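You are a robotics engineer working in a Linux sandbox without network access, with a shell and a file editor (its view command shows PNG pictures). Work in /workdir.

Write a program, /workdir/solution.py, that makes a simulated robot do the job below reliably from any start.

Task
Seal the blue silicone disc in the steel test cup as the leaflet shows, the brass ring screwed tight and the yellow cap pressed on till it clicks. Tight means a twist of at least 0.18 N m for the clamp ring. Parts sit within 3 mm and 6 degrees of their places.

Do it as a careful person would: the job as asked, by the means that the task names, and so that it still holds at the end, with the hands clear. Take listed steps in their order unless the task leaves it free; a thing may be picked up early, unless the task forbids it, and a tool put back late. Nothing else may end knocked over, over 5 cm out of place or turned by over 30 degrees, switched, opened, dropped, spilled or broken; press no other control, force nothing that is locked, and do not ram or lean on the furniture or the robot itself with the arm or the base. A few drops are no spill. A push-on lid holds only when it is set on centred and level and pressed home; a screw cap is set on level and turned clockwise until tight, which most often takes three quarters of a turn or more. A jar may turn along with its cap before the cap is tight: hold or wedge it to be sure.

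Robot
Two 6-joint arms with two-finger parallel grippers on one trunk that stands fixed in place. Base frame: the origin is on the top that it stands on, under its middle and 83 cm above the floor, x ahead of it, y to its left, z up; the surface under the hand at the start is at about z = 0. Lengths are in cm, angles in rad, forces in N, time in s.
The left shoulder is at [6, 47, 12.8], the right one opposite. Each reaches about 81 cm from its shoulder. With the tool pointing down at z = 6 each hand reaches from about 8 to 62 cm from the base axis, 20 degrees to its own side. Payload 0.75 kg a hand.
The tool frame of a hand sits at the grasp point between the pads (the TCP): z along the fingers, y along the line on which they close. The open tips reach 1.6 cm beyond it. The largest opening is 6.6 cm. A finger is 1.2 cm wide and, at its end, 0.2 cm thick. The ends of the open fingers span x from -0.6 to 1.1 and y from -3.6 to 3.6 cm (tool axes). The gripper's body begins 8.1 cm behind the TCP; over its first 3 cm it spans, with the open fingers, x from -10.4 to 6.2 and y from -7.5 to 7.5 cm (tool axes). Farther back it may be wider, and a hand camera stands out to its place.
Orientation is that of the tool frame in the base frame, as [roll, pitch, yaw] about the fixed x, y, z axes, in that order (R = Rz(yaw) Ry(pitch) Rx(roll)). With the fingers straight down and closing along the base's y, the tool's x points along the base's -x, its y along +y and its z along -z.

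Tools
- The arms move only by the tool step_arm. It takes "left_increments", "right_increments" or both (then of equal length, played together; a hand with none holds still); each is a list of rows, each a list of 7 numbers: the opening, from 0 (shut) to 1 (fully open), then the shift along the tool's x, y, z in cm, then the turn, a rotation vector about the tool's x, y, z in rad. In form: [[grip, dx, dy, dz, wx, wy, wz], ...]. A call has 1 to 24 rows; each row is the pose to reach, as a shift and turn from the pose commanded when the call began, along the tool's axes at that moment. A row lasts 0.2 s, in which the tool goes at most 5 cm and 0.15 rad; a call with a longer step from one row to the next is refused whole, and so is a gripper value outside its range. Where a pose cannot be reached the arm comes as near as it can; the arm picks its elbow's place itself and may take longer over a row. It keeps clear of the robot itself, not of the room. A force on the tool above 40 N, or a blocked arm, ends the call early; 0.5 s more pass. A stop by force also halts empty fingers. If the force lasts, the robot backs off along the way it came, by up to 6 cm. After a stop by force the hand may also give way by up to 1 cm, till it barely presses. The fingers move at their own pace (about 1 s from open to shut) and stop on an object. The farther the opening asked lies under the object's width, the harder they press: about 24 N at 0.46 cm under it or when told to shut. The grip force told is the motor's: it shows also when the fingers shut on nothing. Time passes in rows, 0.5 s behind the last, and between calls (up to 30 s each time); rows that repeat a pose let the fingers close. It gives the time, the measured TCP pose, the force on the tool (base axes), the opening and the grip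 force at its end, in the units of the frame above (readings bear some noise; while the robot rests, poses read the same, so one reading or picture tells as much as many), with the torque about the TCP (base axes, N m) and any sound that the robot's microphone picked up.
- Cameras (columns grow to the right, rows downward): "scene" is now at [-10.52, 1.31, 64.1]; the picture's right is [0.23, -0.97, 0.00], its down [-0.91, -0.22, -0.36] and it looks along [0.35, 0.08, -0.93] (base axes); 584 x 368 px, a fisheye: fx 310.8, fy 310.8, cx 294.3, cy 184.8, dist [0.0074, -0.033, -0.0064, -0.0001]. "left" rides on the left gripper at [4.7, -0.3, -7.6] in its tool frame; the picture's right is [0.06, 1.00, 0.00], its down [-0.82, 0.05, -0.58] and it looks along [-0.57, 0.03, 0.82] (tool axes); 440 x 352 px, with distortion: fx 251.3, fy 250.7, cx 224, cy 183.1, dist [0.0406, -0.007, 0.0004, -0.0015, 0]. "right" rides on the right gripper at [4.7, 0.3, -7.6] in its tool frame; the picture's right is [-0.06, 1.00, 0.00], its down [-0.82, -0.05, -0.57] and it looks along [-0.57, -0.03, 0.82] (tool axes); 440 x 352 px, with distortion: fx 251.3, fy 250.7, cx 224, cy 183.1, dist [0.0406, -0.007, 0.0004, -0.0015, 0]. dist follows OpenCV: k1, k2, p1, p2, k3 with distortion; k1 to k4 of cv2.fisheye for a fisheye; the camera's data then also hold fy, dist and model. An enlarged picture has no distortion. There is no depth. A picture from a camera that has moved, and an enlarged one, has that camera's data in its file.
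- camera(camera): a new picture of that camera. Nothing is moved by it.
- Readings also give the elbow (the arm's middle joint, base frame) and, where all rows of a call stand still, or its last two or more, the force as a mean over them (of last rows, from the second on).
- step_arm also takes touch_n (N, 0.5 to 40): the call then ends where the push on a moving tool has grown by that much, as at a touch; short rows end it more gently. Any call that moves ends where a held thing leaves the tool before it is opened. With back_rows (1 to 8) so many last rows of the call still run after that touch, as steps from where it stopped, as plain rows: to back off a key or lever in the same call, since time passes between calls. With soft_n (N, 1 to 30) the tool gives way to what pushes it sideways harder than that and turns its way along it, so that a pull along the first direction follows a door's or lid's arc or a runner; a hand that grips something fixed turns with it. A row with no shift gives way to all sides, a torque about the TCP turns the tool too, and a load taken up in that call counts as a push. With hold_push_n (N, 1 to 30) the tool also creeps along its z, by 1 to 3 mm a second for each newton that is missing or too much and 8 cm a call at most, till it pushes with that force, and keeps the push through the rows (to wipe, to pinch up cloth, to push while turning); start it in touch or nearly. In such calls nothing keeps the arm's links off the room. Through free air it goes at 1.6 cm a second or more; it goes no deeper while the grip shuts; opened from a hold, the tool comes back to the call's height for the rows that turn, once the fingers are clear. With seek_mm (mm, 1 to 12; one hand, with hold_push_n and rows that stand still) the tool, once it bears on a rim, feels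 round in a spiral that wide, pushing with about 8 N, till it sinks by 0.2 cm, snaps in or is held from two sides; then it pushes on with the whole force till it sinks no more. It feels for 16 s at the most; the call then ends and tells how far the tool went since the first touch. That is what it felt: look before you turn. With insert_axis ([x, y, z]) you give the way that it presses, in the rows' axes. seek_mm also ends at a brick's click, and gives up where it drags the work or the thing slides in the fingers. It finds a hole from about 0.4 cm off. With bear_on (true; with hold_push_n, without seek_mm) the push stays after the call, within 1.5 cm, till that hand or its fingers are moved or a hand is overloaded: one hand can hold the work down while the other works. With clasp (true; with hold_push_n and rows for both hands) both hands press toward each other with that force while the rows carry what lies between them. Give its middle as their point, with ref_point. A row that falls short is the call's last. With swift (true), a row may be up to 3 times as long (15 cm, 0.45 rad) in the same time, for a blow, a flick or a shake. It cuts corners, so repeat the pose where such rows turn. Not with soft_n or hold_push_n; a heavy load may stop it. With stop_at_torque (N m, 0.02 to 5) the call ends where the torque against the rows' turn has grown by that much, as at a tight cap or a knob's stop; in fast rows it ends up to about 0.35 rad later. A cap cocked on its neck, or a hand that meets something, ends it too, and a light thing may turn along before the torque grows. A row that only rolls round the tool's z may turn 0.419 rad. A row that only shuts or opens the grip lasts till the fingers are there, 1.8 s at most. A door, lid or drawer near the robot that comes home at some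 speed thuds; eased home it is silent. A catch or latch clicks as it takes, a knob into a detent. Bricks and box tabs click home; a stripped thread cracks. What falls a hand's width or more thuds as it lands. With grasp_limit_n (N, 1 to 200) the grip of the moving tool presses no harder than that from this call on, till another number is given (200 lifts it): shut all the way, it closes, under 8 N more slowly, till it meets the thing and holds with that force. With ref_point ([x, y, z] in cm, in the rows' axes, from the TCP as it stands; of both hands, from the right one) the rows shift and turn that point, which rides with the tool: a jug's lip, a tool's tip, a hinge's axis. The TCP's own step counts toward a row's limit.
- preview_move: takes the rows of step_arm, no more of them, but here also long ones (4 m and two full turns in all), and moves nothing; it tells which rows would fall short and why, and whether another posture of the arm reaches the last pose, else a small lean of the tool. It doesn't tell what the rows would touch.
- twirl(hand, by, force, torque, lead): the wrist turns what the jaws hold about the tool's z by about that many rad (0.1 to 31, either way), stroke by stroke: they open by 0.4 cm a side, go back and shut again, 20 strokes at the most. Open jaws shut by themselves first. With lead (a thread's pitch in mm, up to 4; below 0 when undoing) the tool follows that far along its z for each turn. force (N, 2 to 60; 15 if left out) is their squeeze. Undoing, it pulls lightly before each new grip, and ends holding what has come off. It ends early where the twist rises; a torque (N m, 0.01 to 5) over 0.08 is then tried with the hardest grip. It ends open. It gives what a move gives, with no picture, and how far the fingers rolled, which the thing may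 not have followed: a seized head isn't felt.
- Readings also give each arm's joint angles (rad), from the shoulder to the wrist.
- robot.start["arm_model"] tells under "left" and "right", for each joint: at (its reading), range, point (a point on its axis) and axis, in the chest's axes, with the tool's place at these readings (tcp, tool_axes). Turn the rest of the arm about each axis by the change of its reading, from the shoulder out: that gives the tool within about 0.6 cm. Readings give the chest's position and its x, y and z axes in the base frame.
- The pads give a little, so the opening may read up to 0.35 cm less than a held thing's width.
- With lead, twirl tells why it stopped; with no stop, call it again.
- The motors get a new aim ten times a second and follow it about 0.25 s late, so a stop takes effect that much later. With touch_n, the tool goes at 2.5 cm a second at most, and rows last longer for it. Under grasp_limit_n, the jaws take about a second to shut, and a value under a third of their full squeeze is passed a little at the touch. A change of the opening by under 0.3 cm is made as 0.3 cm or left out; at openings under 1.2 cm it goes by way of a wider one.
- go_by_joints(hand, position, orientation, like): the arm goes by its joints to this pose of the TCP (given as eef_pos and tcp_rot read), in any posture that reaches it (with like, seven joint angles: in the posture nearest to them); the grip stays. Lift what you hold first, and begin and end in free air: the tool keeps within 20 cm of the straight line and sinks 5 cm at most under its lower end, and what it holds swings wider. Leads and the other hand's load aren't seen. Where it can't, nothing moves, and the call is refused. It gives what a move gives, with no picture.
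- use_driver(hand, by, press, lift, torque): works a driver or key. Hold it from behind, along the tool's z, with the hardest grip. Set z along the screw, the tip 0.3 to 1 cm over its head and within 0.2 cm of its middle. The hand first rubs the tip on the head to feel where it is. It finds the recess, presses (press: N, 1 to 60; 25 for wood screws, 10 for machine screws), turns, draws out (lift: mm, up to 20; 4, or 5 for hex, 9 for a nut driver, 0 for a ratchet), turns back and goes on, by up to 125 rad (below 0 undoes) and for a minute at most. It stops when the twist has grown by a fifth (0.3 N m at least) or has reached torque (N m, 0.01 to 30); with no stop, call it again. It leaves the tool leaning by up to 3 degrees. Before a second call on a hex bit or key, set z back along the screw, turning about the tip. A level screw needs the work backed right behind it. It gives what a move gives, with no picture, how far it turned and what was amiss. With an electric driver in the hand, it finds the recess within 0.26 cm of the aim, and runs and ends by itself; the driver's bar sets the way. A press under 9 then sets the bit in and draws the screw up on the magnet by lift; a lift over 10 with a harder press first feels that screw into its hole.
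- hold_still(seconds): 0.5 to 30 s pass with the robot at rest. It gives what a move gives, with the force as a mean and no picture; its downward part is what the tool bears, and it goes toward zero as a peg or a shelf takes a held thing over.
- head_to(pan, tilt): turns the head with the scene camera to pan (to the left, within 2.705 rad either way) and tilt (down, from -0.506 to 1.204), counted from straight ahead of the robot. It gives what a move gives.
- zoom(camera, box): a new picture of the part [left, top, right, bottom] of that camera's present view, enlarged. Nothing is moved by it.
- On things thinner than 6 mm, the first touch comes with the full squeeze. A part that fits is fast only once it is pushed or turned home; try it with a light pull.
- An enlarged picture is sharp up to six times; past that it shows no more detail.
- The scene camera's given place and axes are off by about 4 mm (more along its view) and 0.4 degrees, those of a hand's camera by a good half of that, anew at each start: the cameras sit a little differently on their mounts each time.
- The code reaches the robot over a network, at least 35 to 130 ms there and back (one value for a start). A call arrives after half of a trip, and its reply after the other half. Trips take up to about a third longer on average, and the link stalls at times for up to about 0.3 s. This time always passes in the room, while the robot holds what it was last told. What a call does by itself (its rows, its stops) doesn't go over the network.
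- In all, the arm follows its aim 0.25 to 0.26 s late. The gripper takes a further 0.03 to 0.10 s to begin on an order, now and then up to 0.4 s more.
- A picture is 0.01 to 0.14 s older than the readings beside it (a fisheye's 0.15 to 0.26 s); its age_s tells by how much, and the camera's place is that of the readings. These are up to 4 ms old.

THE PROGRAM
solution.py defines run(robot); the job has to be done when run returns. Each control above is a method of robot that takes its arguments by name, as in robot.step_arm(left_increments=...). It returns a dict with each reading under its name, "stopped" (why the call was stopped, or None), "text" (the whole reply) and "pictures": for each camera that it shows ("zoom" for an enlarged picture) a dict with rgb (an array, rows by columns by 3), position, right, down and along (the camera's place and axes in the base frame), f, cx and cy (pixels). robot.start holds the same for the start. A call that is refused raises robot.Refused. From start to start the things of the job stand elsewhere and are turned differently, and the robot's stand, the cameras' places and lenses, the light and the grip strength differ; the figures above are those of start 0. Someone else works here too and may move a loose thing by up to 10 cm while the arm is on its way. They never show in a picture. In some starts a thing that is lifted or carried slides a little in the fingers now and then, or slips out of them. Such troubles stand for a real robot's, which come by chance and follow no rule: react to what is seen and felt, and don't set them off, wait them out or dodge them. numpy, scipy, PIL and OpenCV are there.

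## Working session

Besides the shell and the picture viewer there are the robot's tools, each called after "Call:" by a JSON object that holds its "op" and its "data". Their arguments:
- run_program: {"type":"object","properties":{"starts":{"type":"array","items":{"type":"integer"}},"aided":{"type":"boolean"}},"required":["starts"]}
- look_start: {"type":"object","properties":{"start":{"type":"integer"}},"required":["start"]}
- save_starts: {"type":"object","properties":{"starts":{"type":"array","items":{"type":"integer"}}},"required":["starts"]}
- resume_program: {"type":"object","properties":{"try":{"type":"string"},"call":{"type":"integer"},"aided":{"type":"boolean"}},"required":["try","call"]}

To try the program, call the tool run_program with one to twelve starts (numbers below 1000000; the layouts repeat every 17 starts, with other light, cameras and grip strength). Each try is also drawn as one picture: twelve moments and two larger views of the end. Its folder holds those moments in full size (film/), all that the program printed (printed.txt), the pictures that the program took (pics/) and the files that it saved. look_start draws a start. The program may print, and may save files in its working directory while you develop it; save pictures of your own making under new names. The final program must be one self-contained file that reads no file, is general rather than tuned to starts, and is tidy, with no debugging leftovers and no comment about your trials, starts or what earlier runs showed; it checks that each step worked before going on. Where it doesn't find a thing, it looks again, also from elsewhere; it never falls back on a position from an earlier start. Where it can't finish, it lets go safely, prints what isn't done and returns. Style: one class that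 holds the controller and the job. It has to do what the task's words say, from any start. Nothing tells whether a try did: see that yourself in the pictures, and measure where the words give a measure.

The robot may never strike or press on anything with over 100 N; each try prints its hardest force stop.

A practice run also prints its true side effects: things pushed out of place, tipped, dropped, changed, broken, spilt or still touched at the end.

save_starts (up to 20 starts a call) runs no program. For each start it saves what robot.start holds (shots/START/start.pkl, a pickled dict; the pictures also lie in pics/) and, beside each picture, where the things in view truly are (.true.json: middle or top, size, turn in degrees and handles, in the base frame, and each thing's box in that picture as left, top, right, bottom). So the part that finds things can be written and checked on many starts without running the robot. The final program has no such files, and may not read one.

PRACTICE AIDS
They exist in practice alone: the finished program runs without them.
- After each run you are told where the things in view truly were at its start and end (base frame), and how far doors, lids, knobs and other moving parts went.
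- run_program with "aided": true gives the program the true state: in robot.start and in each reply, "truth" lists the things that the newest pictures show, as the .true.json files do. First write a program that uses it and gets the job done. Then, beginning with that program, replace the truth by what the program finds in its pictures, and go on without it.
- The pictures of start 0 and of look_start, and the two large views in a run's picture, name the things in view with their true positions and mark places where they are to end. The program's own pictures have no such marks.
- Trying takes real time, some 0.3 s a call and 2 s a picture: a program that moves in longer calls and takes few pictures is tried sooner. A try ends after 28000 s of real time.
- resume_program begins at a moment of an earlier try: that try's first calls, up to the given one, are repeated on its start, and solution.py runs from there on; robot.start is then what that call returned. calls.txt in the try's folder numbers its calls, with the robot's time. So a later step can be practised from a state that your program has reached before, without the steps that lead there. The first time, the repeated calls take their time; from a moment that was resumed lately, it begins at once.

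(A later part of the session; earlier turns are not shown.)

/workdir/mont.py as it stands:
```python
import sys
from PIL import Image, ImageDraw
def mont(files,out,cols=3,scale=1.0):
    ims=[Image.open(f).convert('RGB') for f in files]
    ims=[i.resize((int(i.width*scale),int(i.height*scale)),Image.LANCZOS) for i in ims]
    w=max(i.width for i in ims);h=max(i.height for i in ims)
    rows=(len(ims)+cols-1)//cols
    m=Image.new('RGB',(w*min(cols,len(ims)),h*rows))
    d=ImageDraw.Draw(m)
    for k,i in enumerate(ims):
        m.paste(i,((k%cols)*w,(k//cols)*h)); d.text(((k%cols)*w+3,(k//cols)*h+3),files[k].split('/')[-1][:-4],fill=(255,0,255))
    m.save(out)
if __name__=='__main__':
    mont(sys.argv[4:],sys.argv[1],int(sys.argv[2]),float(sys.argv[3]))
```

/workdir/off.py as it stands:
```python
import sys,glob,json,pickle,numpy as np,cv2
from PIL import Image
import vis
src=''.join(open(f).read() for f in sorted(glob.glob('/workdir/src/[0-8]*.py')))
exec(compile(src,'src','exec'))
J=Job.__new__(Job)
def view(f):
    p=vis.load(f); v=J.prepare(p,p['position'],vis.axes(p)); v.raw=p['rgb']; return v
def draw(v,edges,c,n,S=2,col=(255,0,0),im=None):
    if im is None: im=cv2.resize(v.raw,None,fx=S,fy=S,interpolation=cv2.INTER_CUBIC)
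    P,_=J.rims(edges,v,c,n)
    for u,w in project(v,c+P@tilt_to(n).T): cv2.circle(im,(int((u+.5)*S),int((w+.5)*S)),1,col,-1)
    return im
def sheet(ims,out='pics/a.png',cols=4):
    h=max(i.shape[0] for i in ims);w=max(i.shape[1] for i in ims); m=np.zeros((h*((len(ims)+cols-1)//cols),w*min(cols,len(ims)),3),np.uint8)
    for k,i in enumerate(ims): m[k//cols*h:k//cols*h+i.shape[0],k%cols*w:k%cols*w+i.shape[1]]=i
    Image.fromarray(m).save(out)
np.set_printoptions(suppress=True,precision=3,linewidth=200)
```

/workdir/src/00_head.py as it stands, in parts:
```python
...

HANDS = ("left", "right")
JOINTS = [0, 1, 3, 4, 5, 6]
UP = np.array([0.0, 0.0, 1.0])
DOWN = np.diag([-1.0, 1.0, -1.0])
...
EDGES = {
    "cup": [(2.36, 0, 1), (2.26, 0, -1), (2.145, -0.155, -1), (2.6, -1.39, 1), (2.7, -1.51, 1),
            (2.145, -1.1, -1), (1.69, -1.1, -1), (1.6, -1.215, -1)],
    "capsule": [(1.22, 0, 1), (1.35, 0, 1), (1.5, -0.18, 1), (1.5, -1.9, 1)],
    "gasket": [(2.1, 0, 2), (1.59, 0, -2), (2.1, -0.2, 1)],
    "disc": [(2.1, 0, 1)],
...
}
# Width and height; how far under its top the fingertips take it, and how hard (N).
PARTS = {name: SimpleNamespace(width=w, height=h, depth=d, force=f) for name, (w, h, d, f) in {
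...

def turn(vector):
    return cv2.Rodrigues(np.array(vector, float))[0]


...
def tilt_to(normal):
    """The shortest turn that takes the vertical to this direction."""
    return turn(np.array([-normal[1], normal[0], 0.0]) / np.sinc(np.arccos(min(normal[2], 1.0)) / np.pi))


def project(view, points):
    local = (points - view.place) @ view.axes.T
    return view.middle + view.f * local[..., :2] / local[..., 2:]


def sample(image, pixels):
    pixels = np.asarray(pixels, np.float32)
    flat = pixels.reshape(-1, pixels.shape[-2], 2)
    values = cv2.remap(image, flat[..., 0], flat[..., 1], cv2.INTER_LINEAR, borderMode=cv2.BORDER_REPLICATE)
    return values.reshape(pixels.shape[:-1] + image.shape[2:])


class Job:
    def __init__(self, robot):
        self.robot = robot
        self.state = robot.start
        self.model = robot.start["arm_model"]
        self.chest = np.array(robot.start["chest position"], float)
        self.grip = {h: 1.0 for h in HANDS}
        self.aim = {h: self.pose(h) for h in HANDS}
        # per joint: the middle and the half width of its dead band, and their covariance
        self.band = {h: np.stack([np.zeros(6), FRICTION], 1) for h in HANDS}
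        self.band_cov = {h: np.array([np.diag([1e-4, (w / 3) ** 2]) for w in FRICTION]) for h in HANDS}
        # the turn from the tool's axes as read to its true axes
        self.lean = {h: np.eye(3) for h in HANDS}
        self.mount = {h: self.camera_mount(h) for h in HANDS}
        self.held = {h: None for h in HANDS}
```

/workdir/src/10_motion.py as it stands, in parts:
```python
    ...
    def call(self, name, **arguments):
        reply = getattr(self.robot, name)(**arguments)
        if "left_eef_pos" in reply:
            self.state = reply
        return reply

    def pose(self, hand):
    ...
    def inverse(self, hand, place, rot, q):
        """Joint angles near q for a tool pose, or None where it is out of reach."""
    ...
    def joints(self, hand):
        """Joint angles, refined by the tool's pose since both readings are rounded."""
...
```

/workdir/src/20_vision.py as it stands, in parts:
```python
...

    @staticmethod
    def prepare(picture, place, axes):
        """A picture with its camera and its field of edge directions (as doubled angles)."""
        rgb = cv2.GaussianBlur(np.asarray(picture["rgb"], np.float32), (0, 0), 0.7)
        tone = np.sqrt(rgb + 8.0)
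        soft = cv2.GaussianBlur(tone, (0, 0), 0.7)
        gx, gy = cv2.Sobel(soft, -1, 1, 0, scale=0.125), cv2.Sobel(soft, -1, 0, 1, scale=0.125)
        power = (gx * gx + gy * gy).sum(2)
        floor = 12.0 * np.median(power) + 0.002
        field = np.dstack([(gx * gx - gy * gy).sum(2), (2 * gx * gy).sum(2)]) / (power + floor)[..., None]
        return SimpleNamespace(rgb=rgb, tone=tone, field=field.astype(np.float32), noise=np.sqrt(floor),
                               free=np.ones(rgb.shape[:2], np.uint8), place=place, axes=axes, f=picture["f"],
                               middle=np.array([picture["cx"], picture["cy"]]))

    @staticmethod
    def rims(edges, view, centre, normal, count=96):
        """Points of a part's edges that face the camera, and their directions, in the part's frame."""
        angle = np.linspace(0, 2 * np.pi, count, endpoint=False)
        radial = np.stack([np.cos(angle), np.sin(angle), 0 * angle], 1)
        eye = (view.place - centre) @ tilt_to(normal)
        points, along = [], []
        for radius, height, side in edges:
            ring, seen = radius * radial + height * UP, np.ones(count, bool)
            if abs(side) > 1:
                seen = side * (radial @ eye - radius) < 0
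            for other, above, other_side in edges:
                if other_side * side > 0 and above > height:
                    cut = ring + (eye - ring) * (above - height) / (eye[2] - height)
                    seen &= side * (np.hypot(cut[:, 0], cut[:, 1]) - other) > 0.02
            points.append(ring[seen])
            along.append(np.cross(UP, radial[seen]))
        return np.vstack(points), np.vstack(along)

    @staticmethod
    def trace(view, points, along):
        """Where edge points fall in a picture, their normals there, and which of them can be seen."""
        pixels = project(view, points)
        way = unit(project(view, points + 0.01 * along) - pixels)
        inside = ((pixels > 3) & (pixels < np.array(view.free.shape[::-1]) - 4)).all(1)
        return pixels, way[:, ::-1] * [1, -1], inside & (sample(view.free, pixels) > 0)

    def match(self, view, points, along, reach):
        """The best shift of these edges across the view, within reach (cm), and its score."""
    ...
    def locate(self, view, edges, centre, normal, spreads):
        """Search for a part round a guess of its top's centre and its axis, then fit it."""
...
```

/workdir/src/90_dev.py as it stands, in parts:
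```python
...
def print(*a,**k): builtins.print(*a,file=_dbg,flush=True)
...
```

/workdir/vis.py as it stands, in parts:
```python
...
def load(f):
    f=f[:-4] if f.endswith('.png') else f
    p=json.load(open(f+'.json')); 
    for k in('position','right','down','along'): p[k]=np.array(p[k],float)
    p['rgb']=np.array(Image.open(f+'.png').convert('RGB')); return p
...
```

View /workdir/pics/a.png

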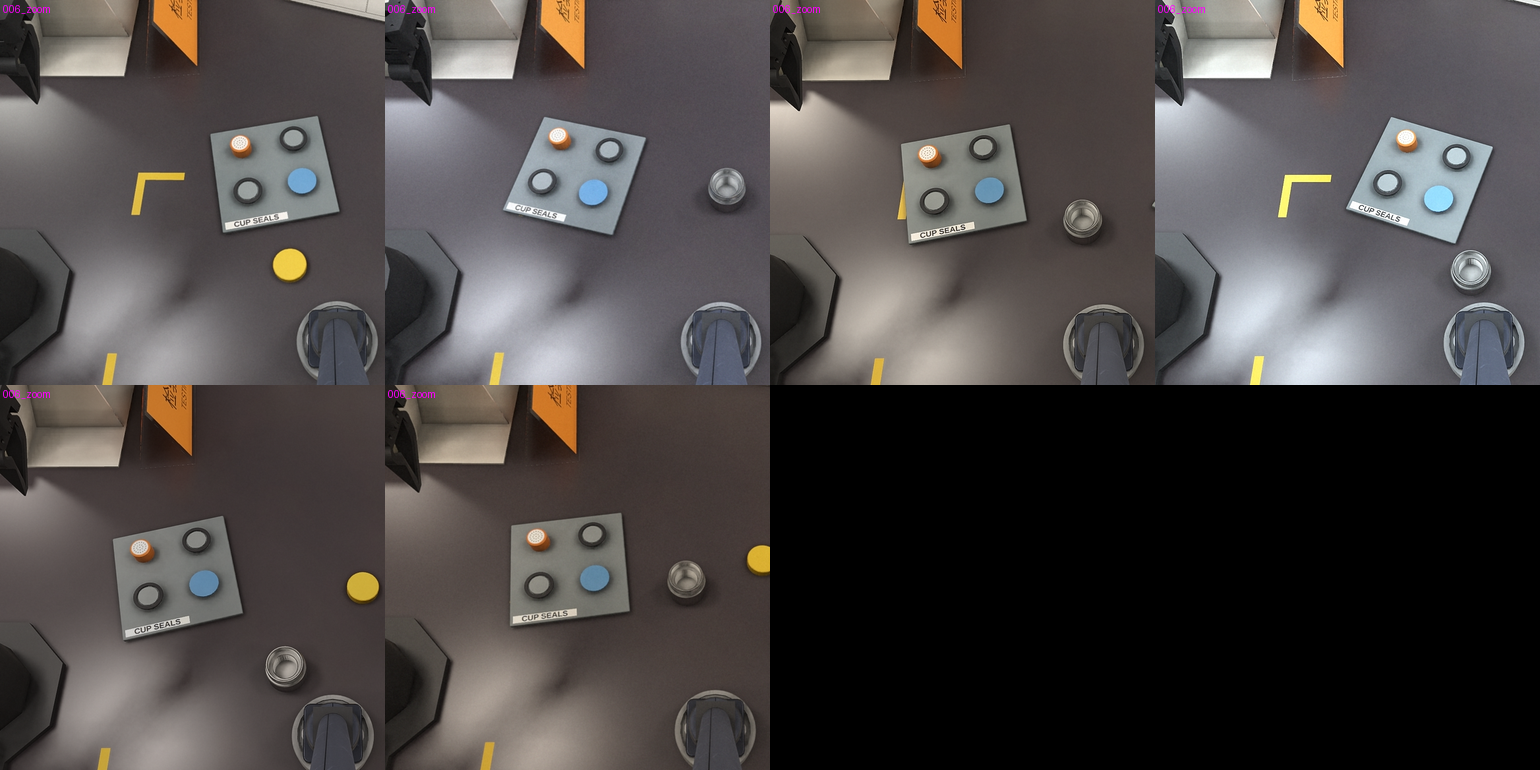

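```bash
cd /workdir && python3 mont.py pics/a.png 3 0.88 runs/039_start{17,18,22,28,31,19}/pics/007_zoom.png
```

```text
(no output)
```

View /workdir/pics/a.png

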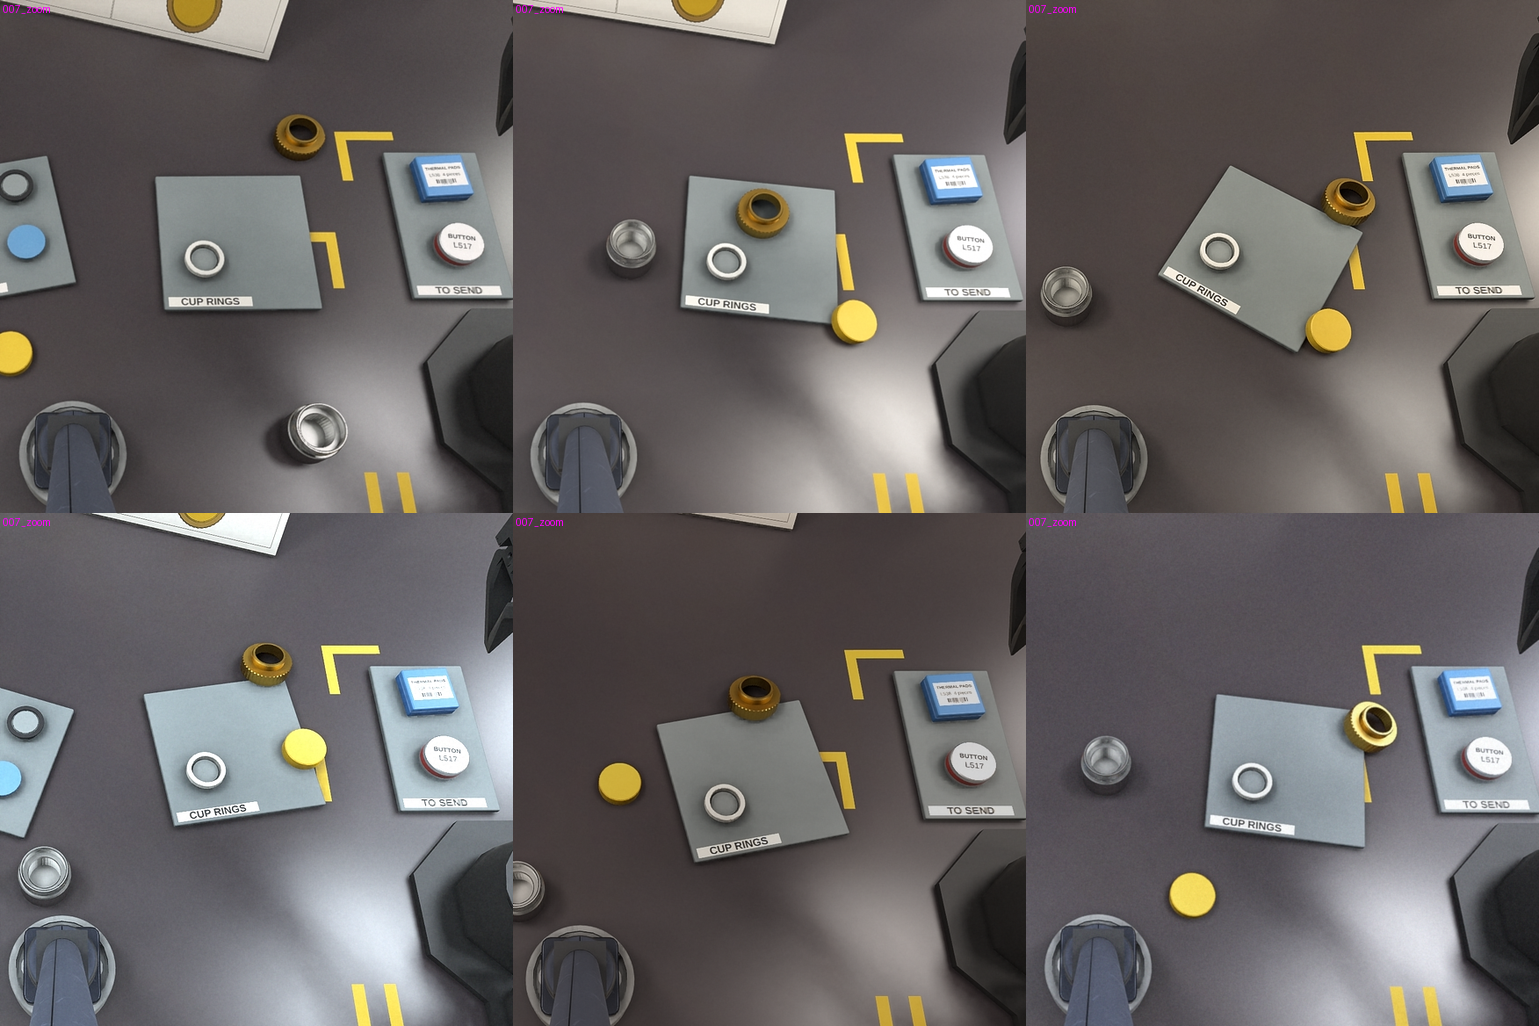

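```bash
cd /workdir && cat > d1.py <<'E'
from off import *
NAMES={'test cup':'cup','desiccant capsule':'capsule','flat gasket':'gasket','silicone disc':'disc','slip ring':'slip ring','clamp ring':'clamp ring','dust cap':'cap'}
PROBE={'cup':[(2.3,0),(1.0,-1.1)],'capsule':[(0.7,0),(1.4,-.06)],'gasket':[(1.85,0),(1.0,0)],'disc':[(1.5,0)],'slip ring':[(1.85,0),(2.9,-1.5)],'clamp ring':[(2.4,-.8),(0.8,0)],'cap':[(1.8,0),(.6,0)]}
S={}
def truth(d):
    L=pickle.load(open(d+'/log.pkl','rb')); return [e['r']['truth'] for e in L if e['name']=='camera'][0]
if __name__=='__main__':
  for d in sorted(glob.glob('runs/039_*')):
    for f in('006','007'):
        v=view(f'{d}/pics/{f}_zoom')
        for t in truth(d):
            n=NAMES.get(t['name'])
            if not n: continue
            c=np.r_[t['centre'][:2],t['centre'][2]+t['size'][2]/2]; u=project(v,c)
            if u.min()<40 or u.max()>544: continue
            fit=J.locate(v,EDGES[n],c,UP,(.5,.02,.1 if t['tilt'] else .01))
            a=np.linspace(0,6.28,48); row=[fit.quality,*(fit.centre-c)[:2],np.degrees(np.hypot(*fit.normal[:2]))-t['tilt']]
            for r,z in PROBE[n]:
                col=np.median(sample(v.rgb,project(v,fit.centre+np.c_[r*np.cos(a),r*np.sin(a),z+0*a]@tilt_to(fit.normal).T)),0)
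                row+=[col[0]/col[1],col[2]/col[1],col.max()]
            S.setdefault(n,[]).append(row)
  np.set_printoptions(precision=2)
  for n,r in S.items(): print(n,len(r)); print('  ',np.min(r,0)); print('  ',np.max(r,0))
  st=pickle.load(open('shots/0/start.pkl','rb'))
  class R: start=st
  j=Job(R); print(st['arm_model']['left']['range'])
  for z in(3,6,9,12,15):
    q=j.joints('left'); 
    for r in np.arange(48,62,.5):
        p=np.array([6+r*np.sin(.3),47-r*np.cos(.3),z]); q2=j.inverse('left',p,DOWN,q)
        if q2 is None: print(z,r,q); break
        q=q2
E
python3 d1.py
```

```text
capsule 12
   [  0.55  -0.81  -1.09   0.02   0.99   0.92 207.27   1.22   0.59 169.24]
   [  0.62   0.44   0.62   0.11   1.04   0.99 252.54   1.49   0.74 217.39]
gasket 24
   [  0.45  -0.84  -1.06   0.02   0.94   0.93  50.9    0.91   0.93 134.62]
   [  0.67   0.5    0.66   0.31   1.08   1.07  86.74   1.02   1.04 223.69]
disc 12
   [  1.    -0.77  -0.98   0.05   0.68   1.14 160.54]
   [  1.     0.42   0.6    0.28   0.72   1.29 254.34]
cap 15
   [  0.4   -0.8   -1.04  -3.49   1.     0.28 205.57   1.     0.28 205.87]
   [  0.75   0.54   0.6    0.3    1.24   0.52 254.7    1.24   0.52 254.64]
cup 16
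   [  0.34  -0.8   -0.82   0.15   0.96   0.92 103.47   0.95   0.9  107.28]
   [  0.52   0.46   0.6    0.51   1.08   1.03 174.13   1.06   1.02 175.04]
slip ring 12
   [  0.73  -0.81  -0.86   0.08   0.98   0.91 197.88   0.9    0.93  99.73]
   [  0.94   0.56   0.7    0.36   1.05   1.01 254.39   1.01   1.05 164.28]
clamp ring 12
   [  0.4   -0.6   -1.27  -1.1    1.06   0.32 103.43   1.09   0.3   25.6 ]
   [  0.6    0.87   0.86   0.6    1.48   0.67 243.42   1.53   0.8   47.23]
[[-3.05433, 3.05433], [-1.81514, 1.22173], [0.0, 0.0], [0.03491, 3.10669], [-3.05433, 3.05433], [-1.8326, 2.19911], [-3.05433, 3.05433]]
3 60.0 [1.27 1.12 0.37 0.   1.65 1.27]
6 59.5 [1.27 1.09 0.33 0.   1.72 1.27]
9 58.5 [1.27 0.99 0.42 0.   1.73 1.27]
12 57.5 [1.27 0.93 0.44 0.   1.77 1.27]
15 56.5 [1.27 0.89 0.41 0.   1.84 1.27]
```

```bash
cd /workdir && python3 - <<'E'
s=open('src/20_vision.py').read()
s+='''    @staticmethod
    def colour(view, fit, radius, height=0.0):
        """Red and blue over green, and the brightness, along a circle on a part."""
        pixels = project(view, fit.centre + circle(radius, height) @ tilt_to(fit.normal).T)
        seen = sample(view.free, pixels) > 0
        red, green, blue = np.median(sample(view.rgb, pixels)[seen if seen.any() else ~seen], 0) + 1.0
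        return SimpleNamespace(red=red / green, blue=blue / green, value=max(red, green, blue))

    def looks_like(self, view, name, fit):
        """Whether what was fitted has the colours of this part."""
        band, middle = self.colour(view, fit, 1.85), self.colour(view, fit, 0.7)
        grey = abs(band.red - 1) < 0.2 and abs(band.blue - 1) < 0.2
        if name == "capsule":
            return middle.blue > 0.8 and self.colour(view, fit, 1.42, -0.08).red > 1.1 * middle.red
        if name == "gasket":
            return band.value < 120 and band.blue > 0.7
        if name == "disc":
            return band.red < 0.87 and band.blue > 1.03 and middle.red < 0.87
        if name == "slip ring":
            return grey and band.value > 140 and middle.value < 0.95 * band.value
        if name == "clamp ring":
            flange = self.colour(view, fit, 2.4, -0.8)
            return flange.blue < 0.78 and (middle.blue > 0.75 or middle.value < 0.7 * flange.value)
        if name == "cap":
            return band.blue < 0.68 and middle.blue < 0.68 and middle.value > 0.85 * band.value > 100
        return abs(self.colour(view, fit, 2.5, -0.7).blue - 1) < 0.25

    def scan(self, view, name, edges, height):
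        """All places of a scene picture that may hold this part, with their scores."""
        found = []
        for x, y in CELLS:
            centre = np.array([x, y, height])
            pixel = project(view, centre)
            if pixel.min() < 0 or (pixel > view.free.shape[::-1]).any():
                continue
            points, along = self.rims(edges, view, centre, UP, 64)
            score, shift = self.match(view, centre + points, along, 2.8)
            ray = centre + shift - view.place
            fit = SimpleNamespace(centre=view.place + ray * (height - view.place[2]) / ray[2], normal=UP)
            if score > 0.1 and self.looks_like(view, name, fit):
                found.append((score, fit.centre))
        return found

'''
open('src/20_vision.py','w').write(s)
s=open('src/00_head.py').read()
s=s.replace('''def project(''','''def circle(radius, height=0.0, count=48):
    angle = np.linspace(0, 2 * np.pi, count, endpoint=False)
    return np.c_[radius * np.cos(angle), radius * np.sin(angle), np.full(count, height)]


def project(''').replace('''

def turn(vector)''','''CELLS = [(x, y) for x in range(0, 51, 5) for y in range(-40, 41, 5)]


def turn(vector)''')
open('src/00_head.py','w').write(s)
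E
cat > d2.py <<'E'
from d1 import *
import time
H={'cup':4.4,'capsule':2.8,'gasket':1.8,'disc':1.8,'slip ring':2.3,'clamp ring':2.7,'cap':1.6}
R={n:[] for n in H}
for d in sorted(glob.glob('runs/039_*')):
    V=[view(f'{d}/pics/{f}_zoom') for f in('006','007')]; T=truth(d); t0=time.time()
    for n in H:
        F=sorted((c for v in V for c in J.scan(v,n,EDGES[n],H[n])),key=lambda c:-c[0])
        P=[np.array(t['centre'][:2]) for t in T if NAMES.get(t['name'])==n]
        good=min(max([s for s,c in F if np.hypot(*(c[:2]-p))<1.8]+[0]) for p in P)
        bad=[(s,c) for s,c in F if min(np.hypot(*(c[:2]-p)) for p in P)>3]
        R[n].append((good,bad[0][0] if bad else 0,min(T,key=lambda t:np.hypot(*(bad[0][1][:2]-t['centre'][:2])))['name'][-6:] if bad else ''))
print(time.time()-t0)
for n,r in R.items(): print(n,' '.join('%.2f/%.2f%s'%x for x in r))
E
python3 d2.py
```

```text
3.6266536712646484
cup 0.73/0.73p ring 0.73/0.75p ring 0.67/0.69p ring 0.66/0.71p ring 0.71/0.76p ring 0.62/0.65p ring 0.69/0.72p ring 0.70/0.68p ring 0.66/0.80p ring 0.70/0.79p ring 0.66/0.81p ring 0.72/0.76p ring
capsule 0.94/0.62p ring 0.94/0.70p ring 0.91/0.00 0.93/0.00 0.94/0.16st cap 0.91/0.56p ring 0.93/0.26d case 0.94/0.00 0.94/0.22e disc 0.94/0.26d case 0.93/0.64p ring 0.94/0.51p ring
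gasket 0.94/0.76apsule 0.95/0.42st cup 0.89/0.36gasket 0.91/0.79p ring 0.90/0.67st cup 0.91/0.62apsule 0.91/0.81p ring 0.94/0.37gasket 0.93/0.81p ring 0.93/0.74st cup 0.95/0.45st cup 0.94/0.38p ring
disc 0.97/0.00 0.97/0.00 0.94/0.00 0.95/0.00 0.97/0.00 0.94/0.00 0.96/0.00 0.95/0.00 0.98/0.00 0.97/0.00 0.98/0.00 0.97/0.00
slip ring 0.98/0.72st cup 0.99/0.00 0.98/0.00 0.97/0.60st cup 0.98/0.00 0.97/0.25st cup 0.98/0.59on tin 0.98/0.24gasket 0.99/0.46st cup 0.99/0.00 0.98/0.64st cup 0.98/0.53st cup
clamp ring 0.81/0.18 board 0.84/0.00 0.80/0.00 0.67/0.21p ring 0.80/0.24st cap 0.78/0.20d case 0.77/0.16d case 0.65/0.14st cap 0.70/0.26gasket 0.69/0.20 board 0.85/0.21 board 0.84/0.26p ring
cap 0.98/0.32e sign 0.92/0.32e sign 0.98/0.30e sign 0.97/0.30e sign 0.94/0.32e sign 0.95/0.30e sign 0.98/0.32e sign 0.94/0.38p ring 0.99/0.33e sign 0.99/0.32e sign 0.97/0.31e sign 0.99/0.32e sign
```

```bash
cd /workdir && cat > d3.py <<'E'
from d1 import *
C=EDGES['cup']
for E in (C,C[:5],C[:1]+C[3:5],C[:1]+C[2:3]+C[4:5],C[:1]+C[4:5]+[(2.7,-4.3,1)]):
  o=[]
  for d in sorted(glob.glob('runs/039_*')):
    V=[view(f'{d}/pics/{f}_zoom') for f in('006','007')]; T=truth(d)
    F=sorted((c for v in V for c in J.scan(v,'cup',E,4.4)),key=lambda c:-c[0])
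    p=[np.array(t['centre'][:2]) for t in T if t['name']=='test cup'][0]
    O=[np.array(t['centre'][:2]) for t in T if t['name'] in NAMES]
    good=max([s for s,c in F if np.hypot(*(c[:2]-p))<1.8]+[0])
    b1=[s for s,c in F if np.hypot(*(c[:2]-p))>3]
    bad=[(s,c) for s,c in F if min(np.hypot(*(c[:2]-p)) for p in O)>4]
    o.append('%.2f/%.2f/%.2f'%(good,b1[0],bad[0][0]))
  print(*o)
E
python3 d3.py
```

```text
0.73/0.73/0.69 0.73/0.75/0.69 0.67/0.69/0.65 0.66/0.71/0.65 0.71/0.76/0.70 0.62/0.65/0.61 0.69/0.72/0.69 0.70/0.68/0.63 0.66/0.80/0.70 0.70/0.79/0.71 0.66/0.81/0.67 0.72/0.76/0.69
0.79/0.89/0.88 0.88/0.89/0.89 0.82/0.89/0.84 0.73/0.87/0.83 0.87/0.89/0.89 0.69/0.79/0.79 0.80/0.87/0.87 0.80/0.83/0.83 0.80/0.94/0.91 0.78/0.90/0.90 0.76/0.92/0.87 0.83/0.94/0.89
0.83/0.86/0.86 0.90/0.88/0.88 0.90/0.83/0.83 0.87/0.82/0.82 0.95/0.88/0.88 0.81/0.78/0.78 0.90/0.86/0.86 0.93/0.85/0.85 0.88/0.91/0.88 0.89/0.87/0.87 0.83/0.88/0.87 0.88/0.89/0.88
0.80/0.90/0.90 0.89/0.91/0.91 0.81/0.88/0.84 0.80/0.86/0.84 0.85/0.91/0.91 0.73/0.80/0.80 0.80/0.90/0.90 0.80/0.81/0.81 0.80/0.94/0.92 0.79/0.91/0.91 0.76/0.92/0.88 0.85/0.93/0.89
0.81/0.66/0.66 0.88/0.68/0.68 0.83/0.65/0.64 0.80/0.63/0.63 0.88/0.67/0.67 0.76/0.60/0.60 0.84/0.66/0.66 0.87/0.64/0.64 0.82/0.69/0.68 0.86/0.66/0.66 0.81/0.74/0.70 0.85/0.71/0.68
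```

```bash
cd /workdir && cp -r src src_v0 && python3 - <<'E'
s=open('src/00_head.py').read()
a=s.index('# Width and height;'); b=s.index('def turn(vector)')
s=s[:a]+'''# Width and height; the height of its top as it lies ready, and over the cup's rim once it is fitted;
# how far under its top the fingertips take it, and how hard (N).
PARTS = {name: SimpleNamespace(width=w, height=h, lies=z, fitted=s, depth=d, force=f) for name, (w, h, z, s, d, f) in {
    "cup": (5.4, 4.4, 4.4, 0.0, 2.4, 20.0),
    "capsule": (3.0, 2.0, 2.8, -1.4, 0.75, 6.0),
    "gasket": (4.2, 0.2, 1.8, -0.9, 0.42, 0.85),
    "disc": (4.2, 0.2, 1.8, -0.7, 0.36, 3.0),
    "slip ring": (4.2, 0.7, 2.3, 0.15, 0.6, 3.0),
    "clamp ring": (3.9, 2.3, 2.7, 1.4, 0.68, 200.0),
    "cap": (4.6, 1.2, 1.6, 1.8, 0.7, 8.0),
}.items()}
ORDER = ("capsule", "gasket", "disc", "gasket", "slip ring", "clamp ring", "cap")
CELLS = [(x, y) for x in range(0, 51, 5) for y in range(-40, 41, 5)]


'''+s[b:]
s=s.replace('HANDS = ("left", "right")','HANDS = {"left": 1.0, "right": -1.0}')
s=s.replace('''        self.held = {h: None for h in HANDS}
''','''        self.hand = "left"
        self.held = None
        self.heard = ""
        # scene pictures, and the places in them that are known to hold nothing any more
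        self.tiles, self.spent = [], []
        # the top of what the next part goes on, as the working hand sees it; each hand's offset from the scene
        self.seat = None
        self.offset = {h: np.zeros(3) for h in HANDS}
        self.stack = []
        self.reach = 55.8
        self.pinch_yaw = 0.0
''').replace('''            self.state = reply
''','''            self.state = reply
        self.heard += reply.get("heard") or ""
''')
open('src/00_head.py','w').write(s)
E
grep -a -o "'heard'[^}]*" runs/038_start13/dbg.txt | sort | uniq -c; python3 - <<'E'
import pickle
L=pickle.load(open('/workdir/runs/038_start13/log.pkl','rb'))
print([ (e['n'],e['r']['heard']) for e in L if 'heard' in e['r']][:20])
print([e['r']['text'][-330:] for e in L if e['r'].get('heard')])
print({e['r']['stopped'] for e in L if e['r'].get('stopped')})
E
grep -a -h STOPPED runs/*/dbg.txt | cut -d' ' -f2- | cut -c1-200 | sed 's/[0-9.]\+/N/g' | sort | uniq -c
```

```text
      1 'heard': 'snap'
[(373, 'snap')]
["78, 0.538, 0.0, 1.318, 0.019, 1.274, 1.274]\nright_elbow: [11.9, -27.41, 35.48]\nright joints allow a turn about the tool's z of: [1.745, -4.189]\nchest position: [-0.0, 0.0, 12.79]\nchest axes: [[1.0, 0.0, 0.0001], [0.0, 1.0, 0.0], [-0.0001, 0.0, 1.0]]\nhead pan, tilt: [-0.002, 1.201]\nheard: snap\nstops so far: 2, the hardest at 42 N"]
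{'stopped in row 10 (right hand): the torque grew by the amount asked; the commanded pose is now the measured one', 'stopped in row 3 (right hand): the force on the tool passed its limit at 40 N (the readings are from after the stop); the commanded pose is now the measured one', 'stopped in row 4 (right hand): the force on the tool passed its limit at 41 N (the readings are from after the stop); the commanded pose is now the measured one', 'stopped in row 4 (right hand): the force on the tool passed its limit at 42 N (the readings are from after the stop); the commanded pose is now the measured one'}
      3 STOPPED stopped in row N (right hand): the force on the tool passed its limit at N N (the readings are from after the stop); the commanded pose is now the measured one
      1 STOPPED stopped in row N (right hand): the held thing left the tool; the commanded pose is now the measured one
      1 STOPPED stopped in row N (right hand): the torque grew by the amount asked; the commanded pose is now the measured one
      1 STOPPED the grip shut on nothing
      5 STOPPED the jaws are shut, and hold nothing
```

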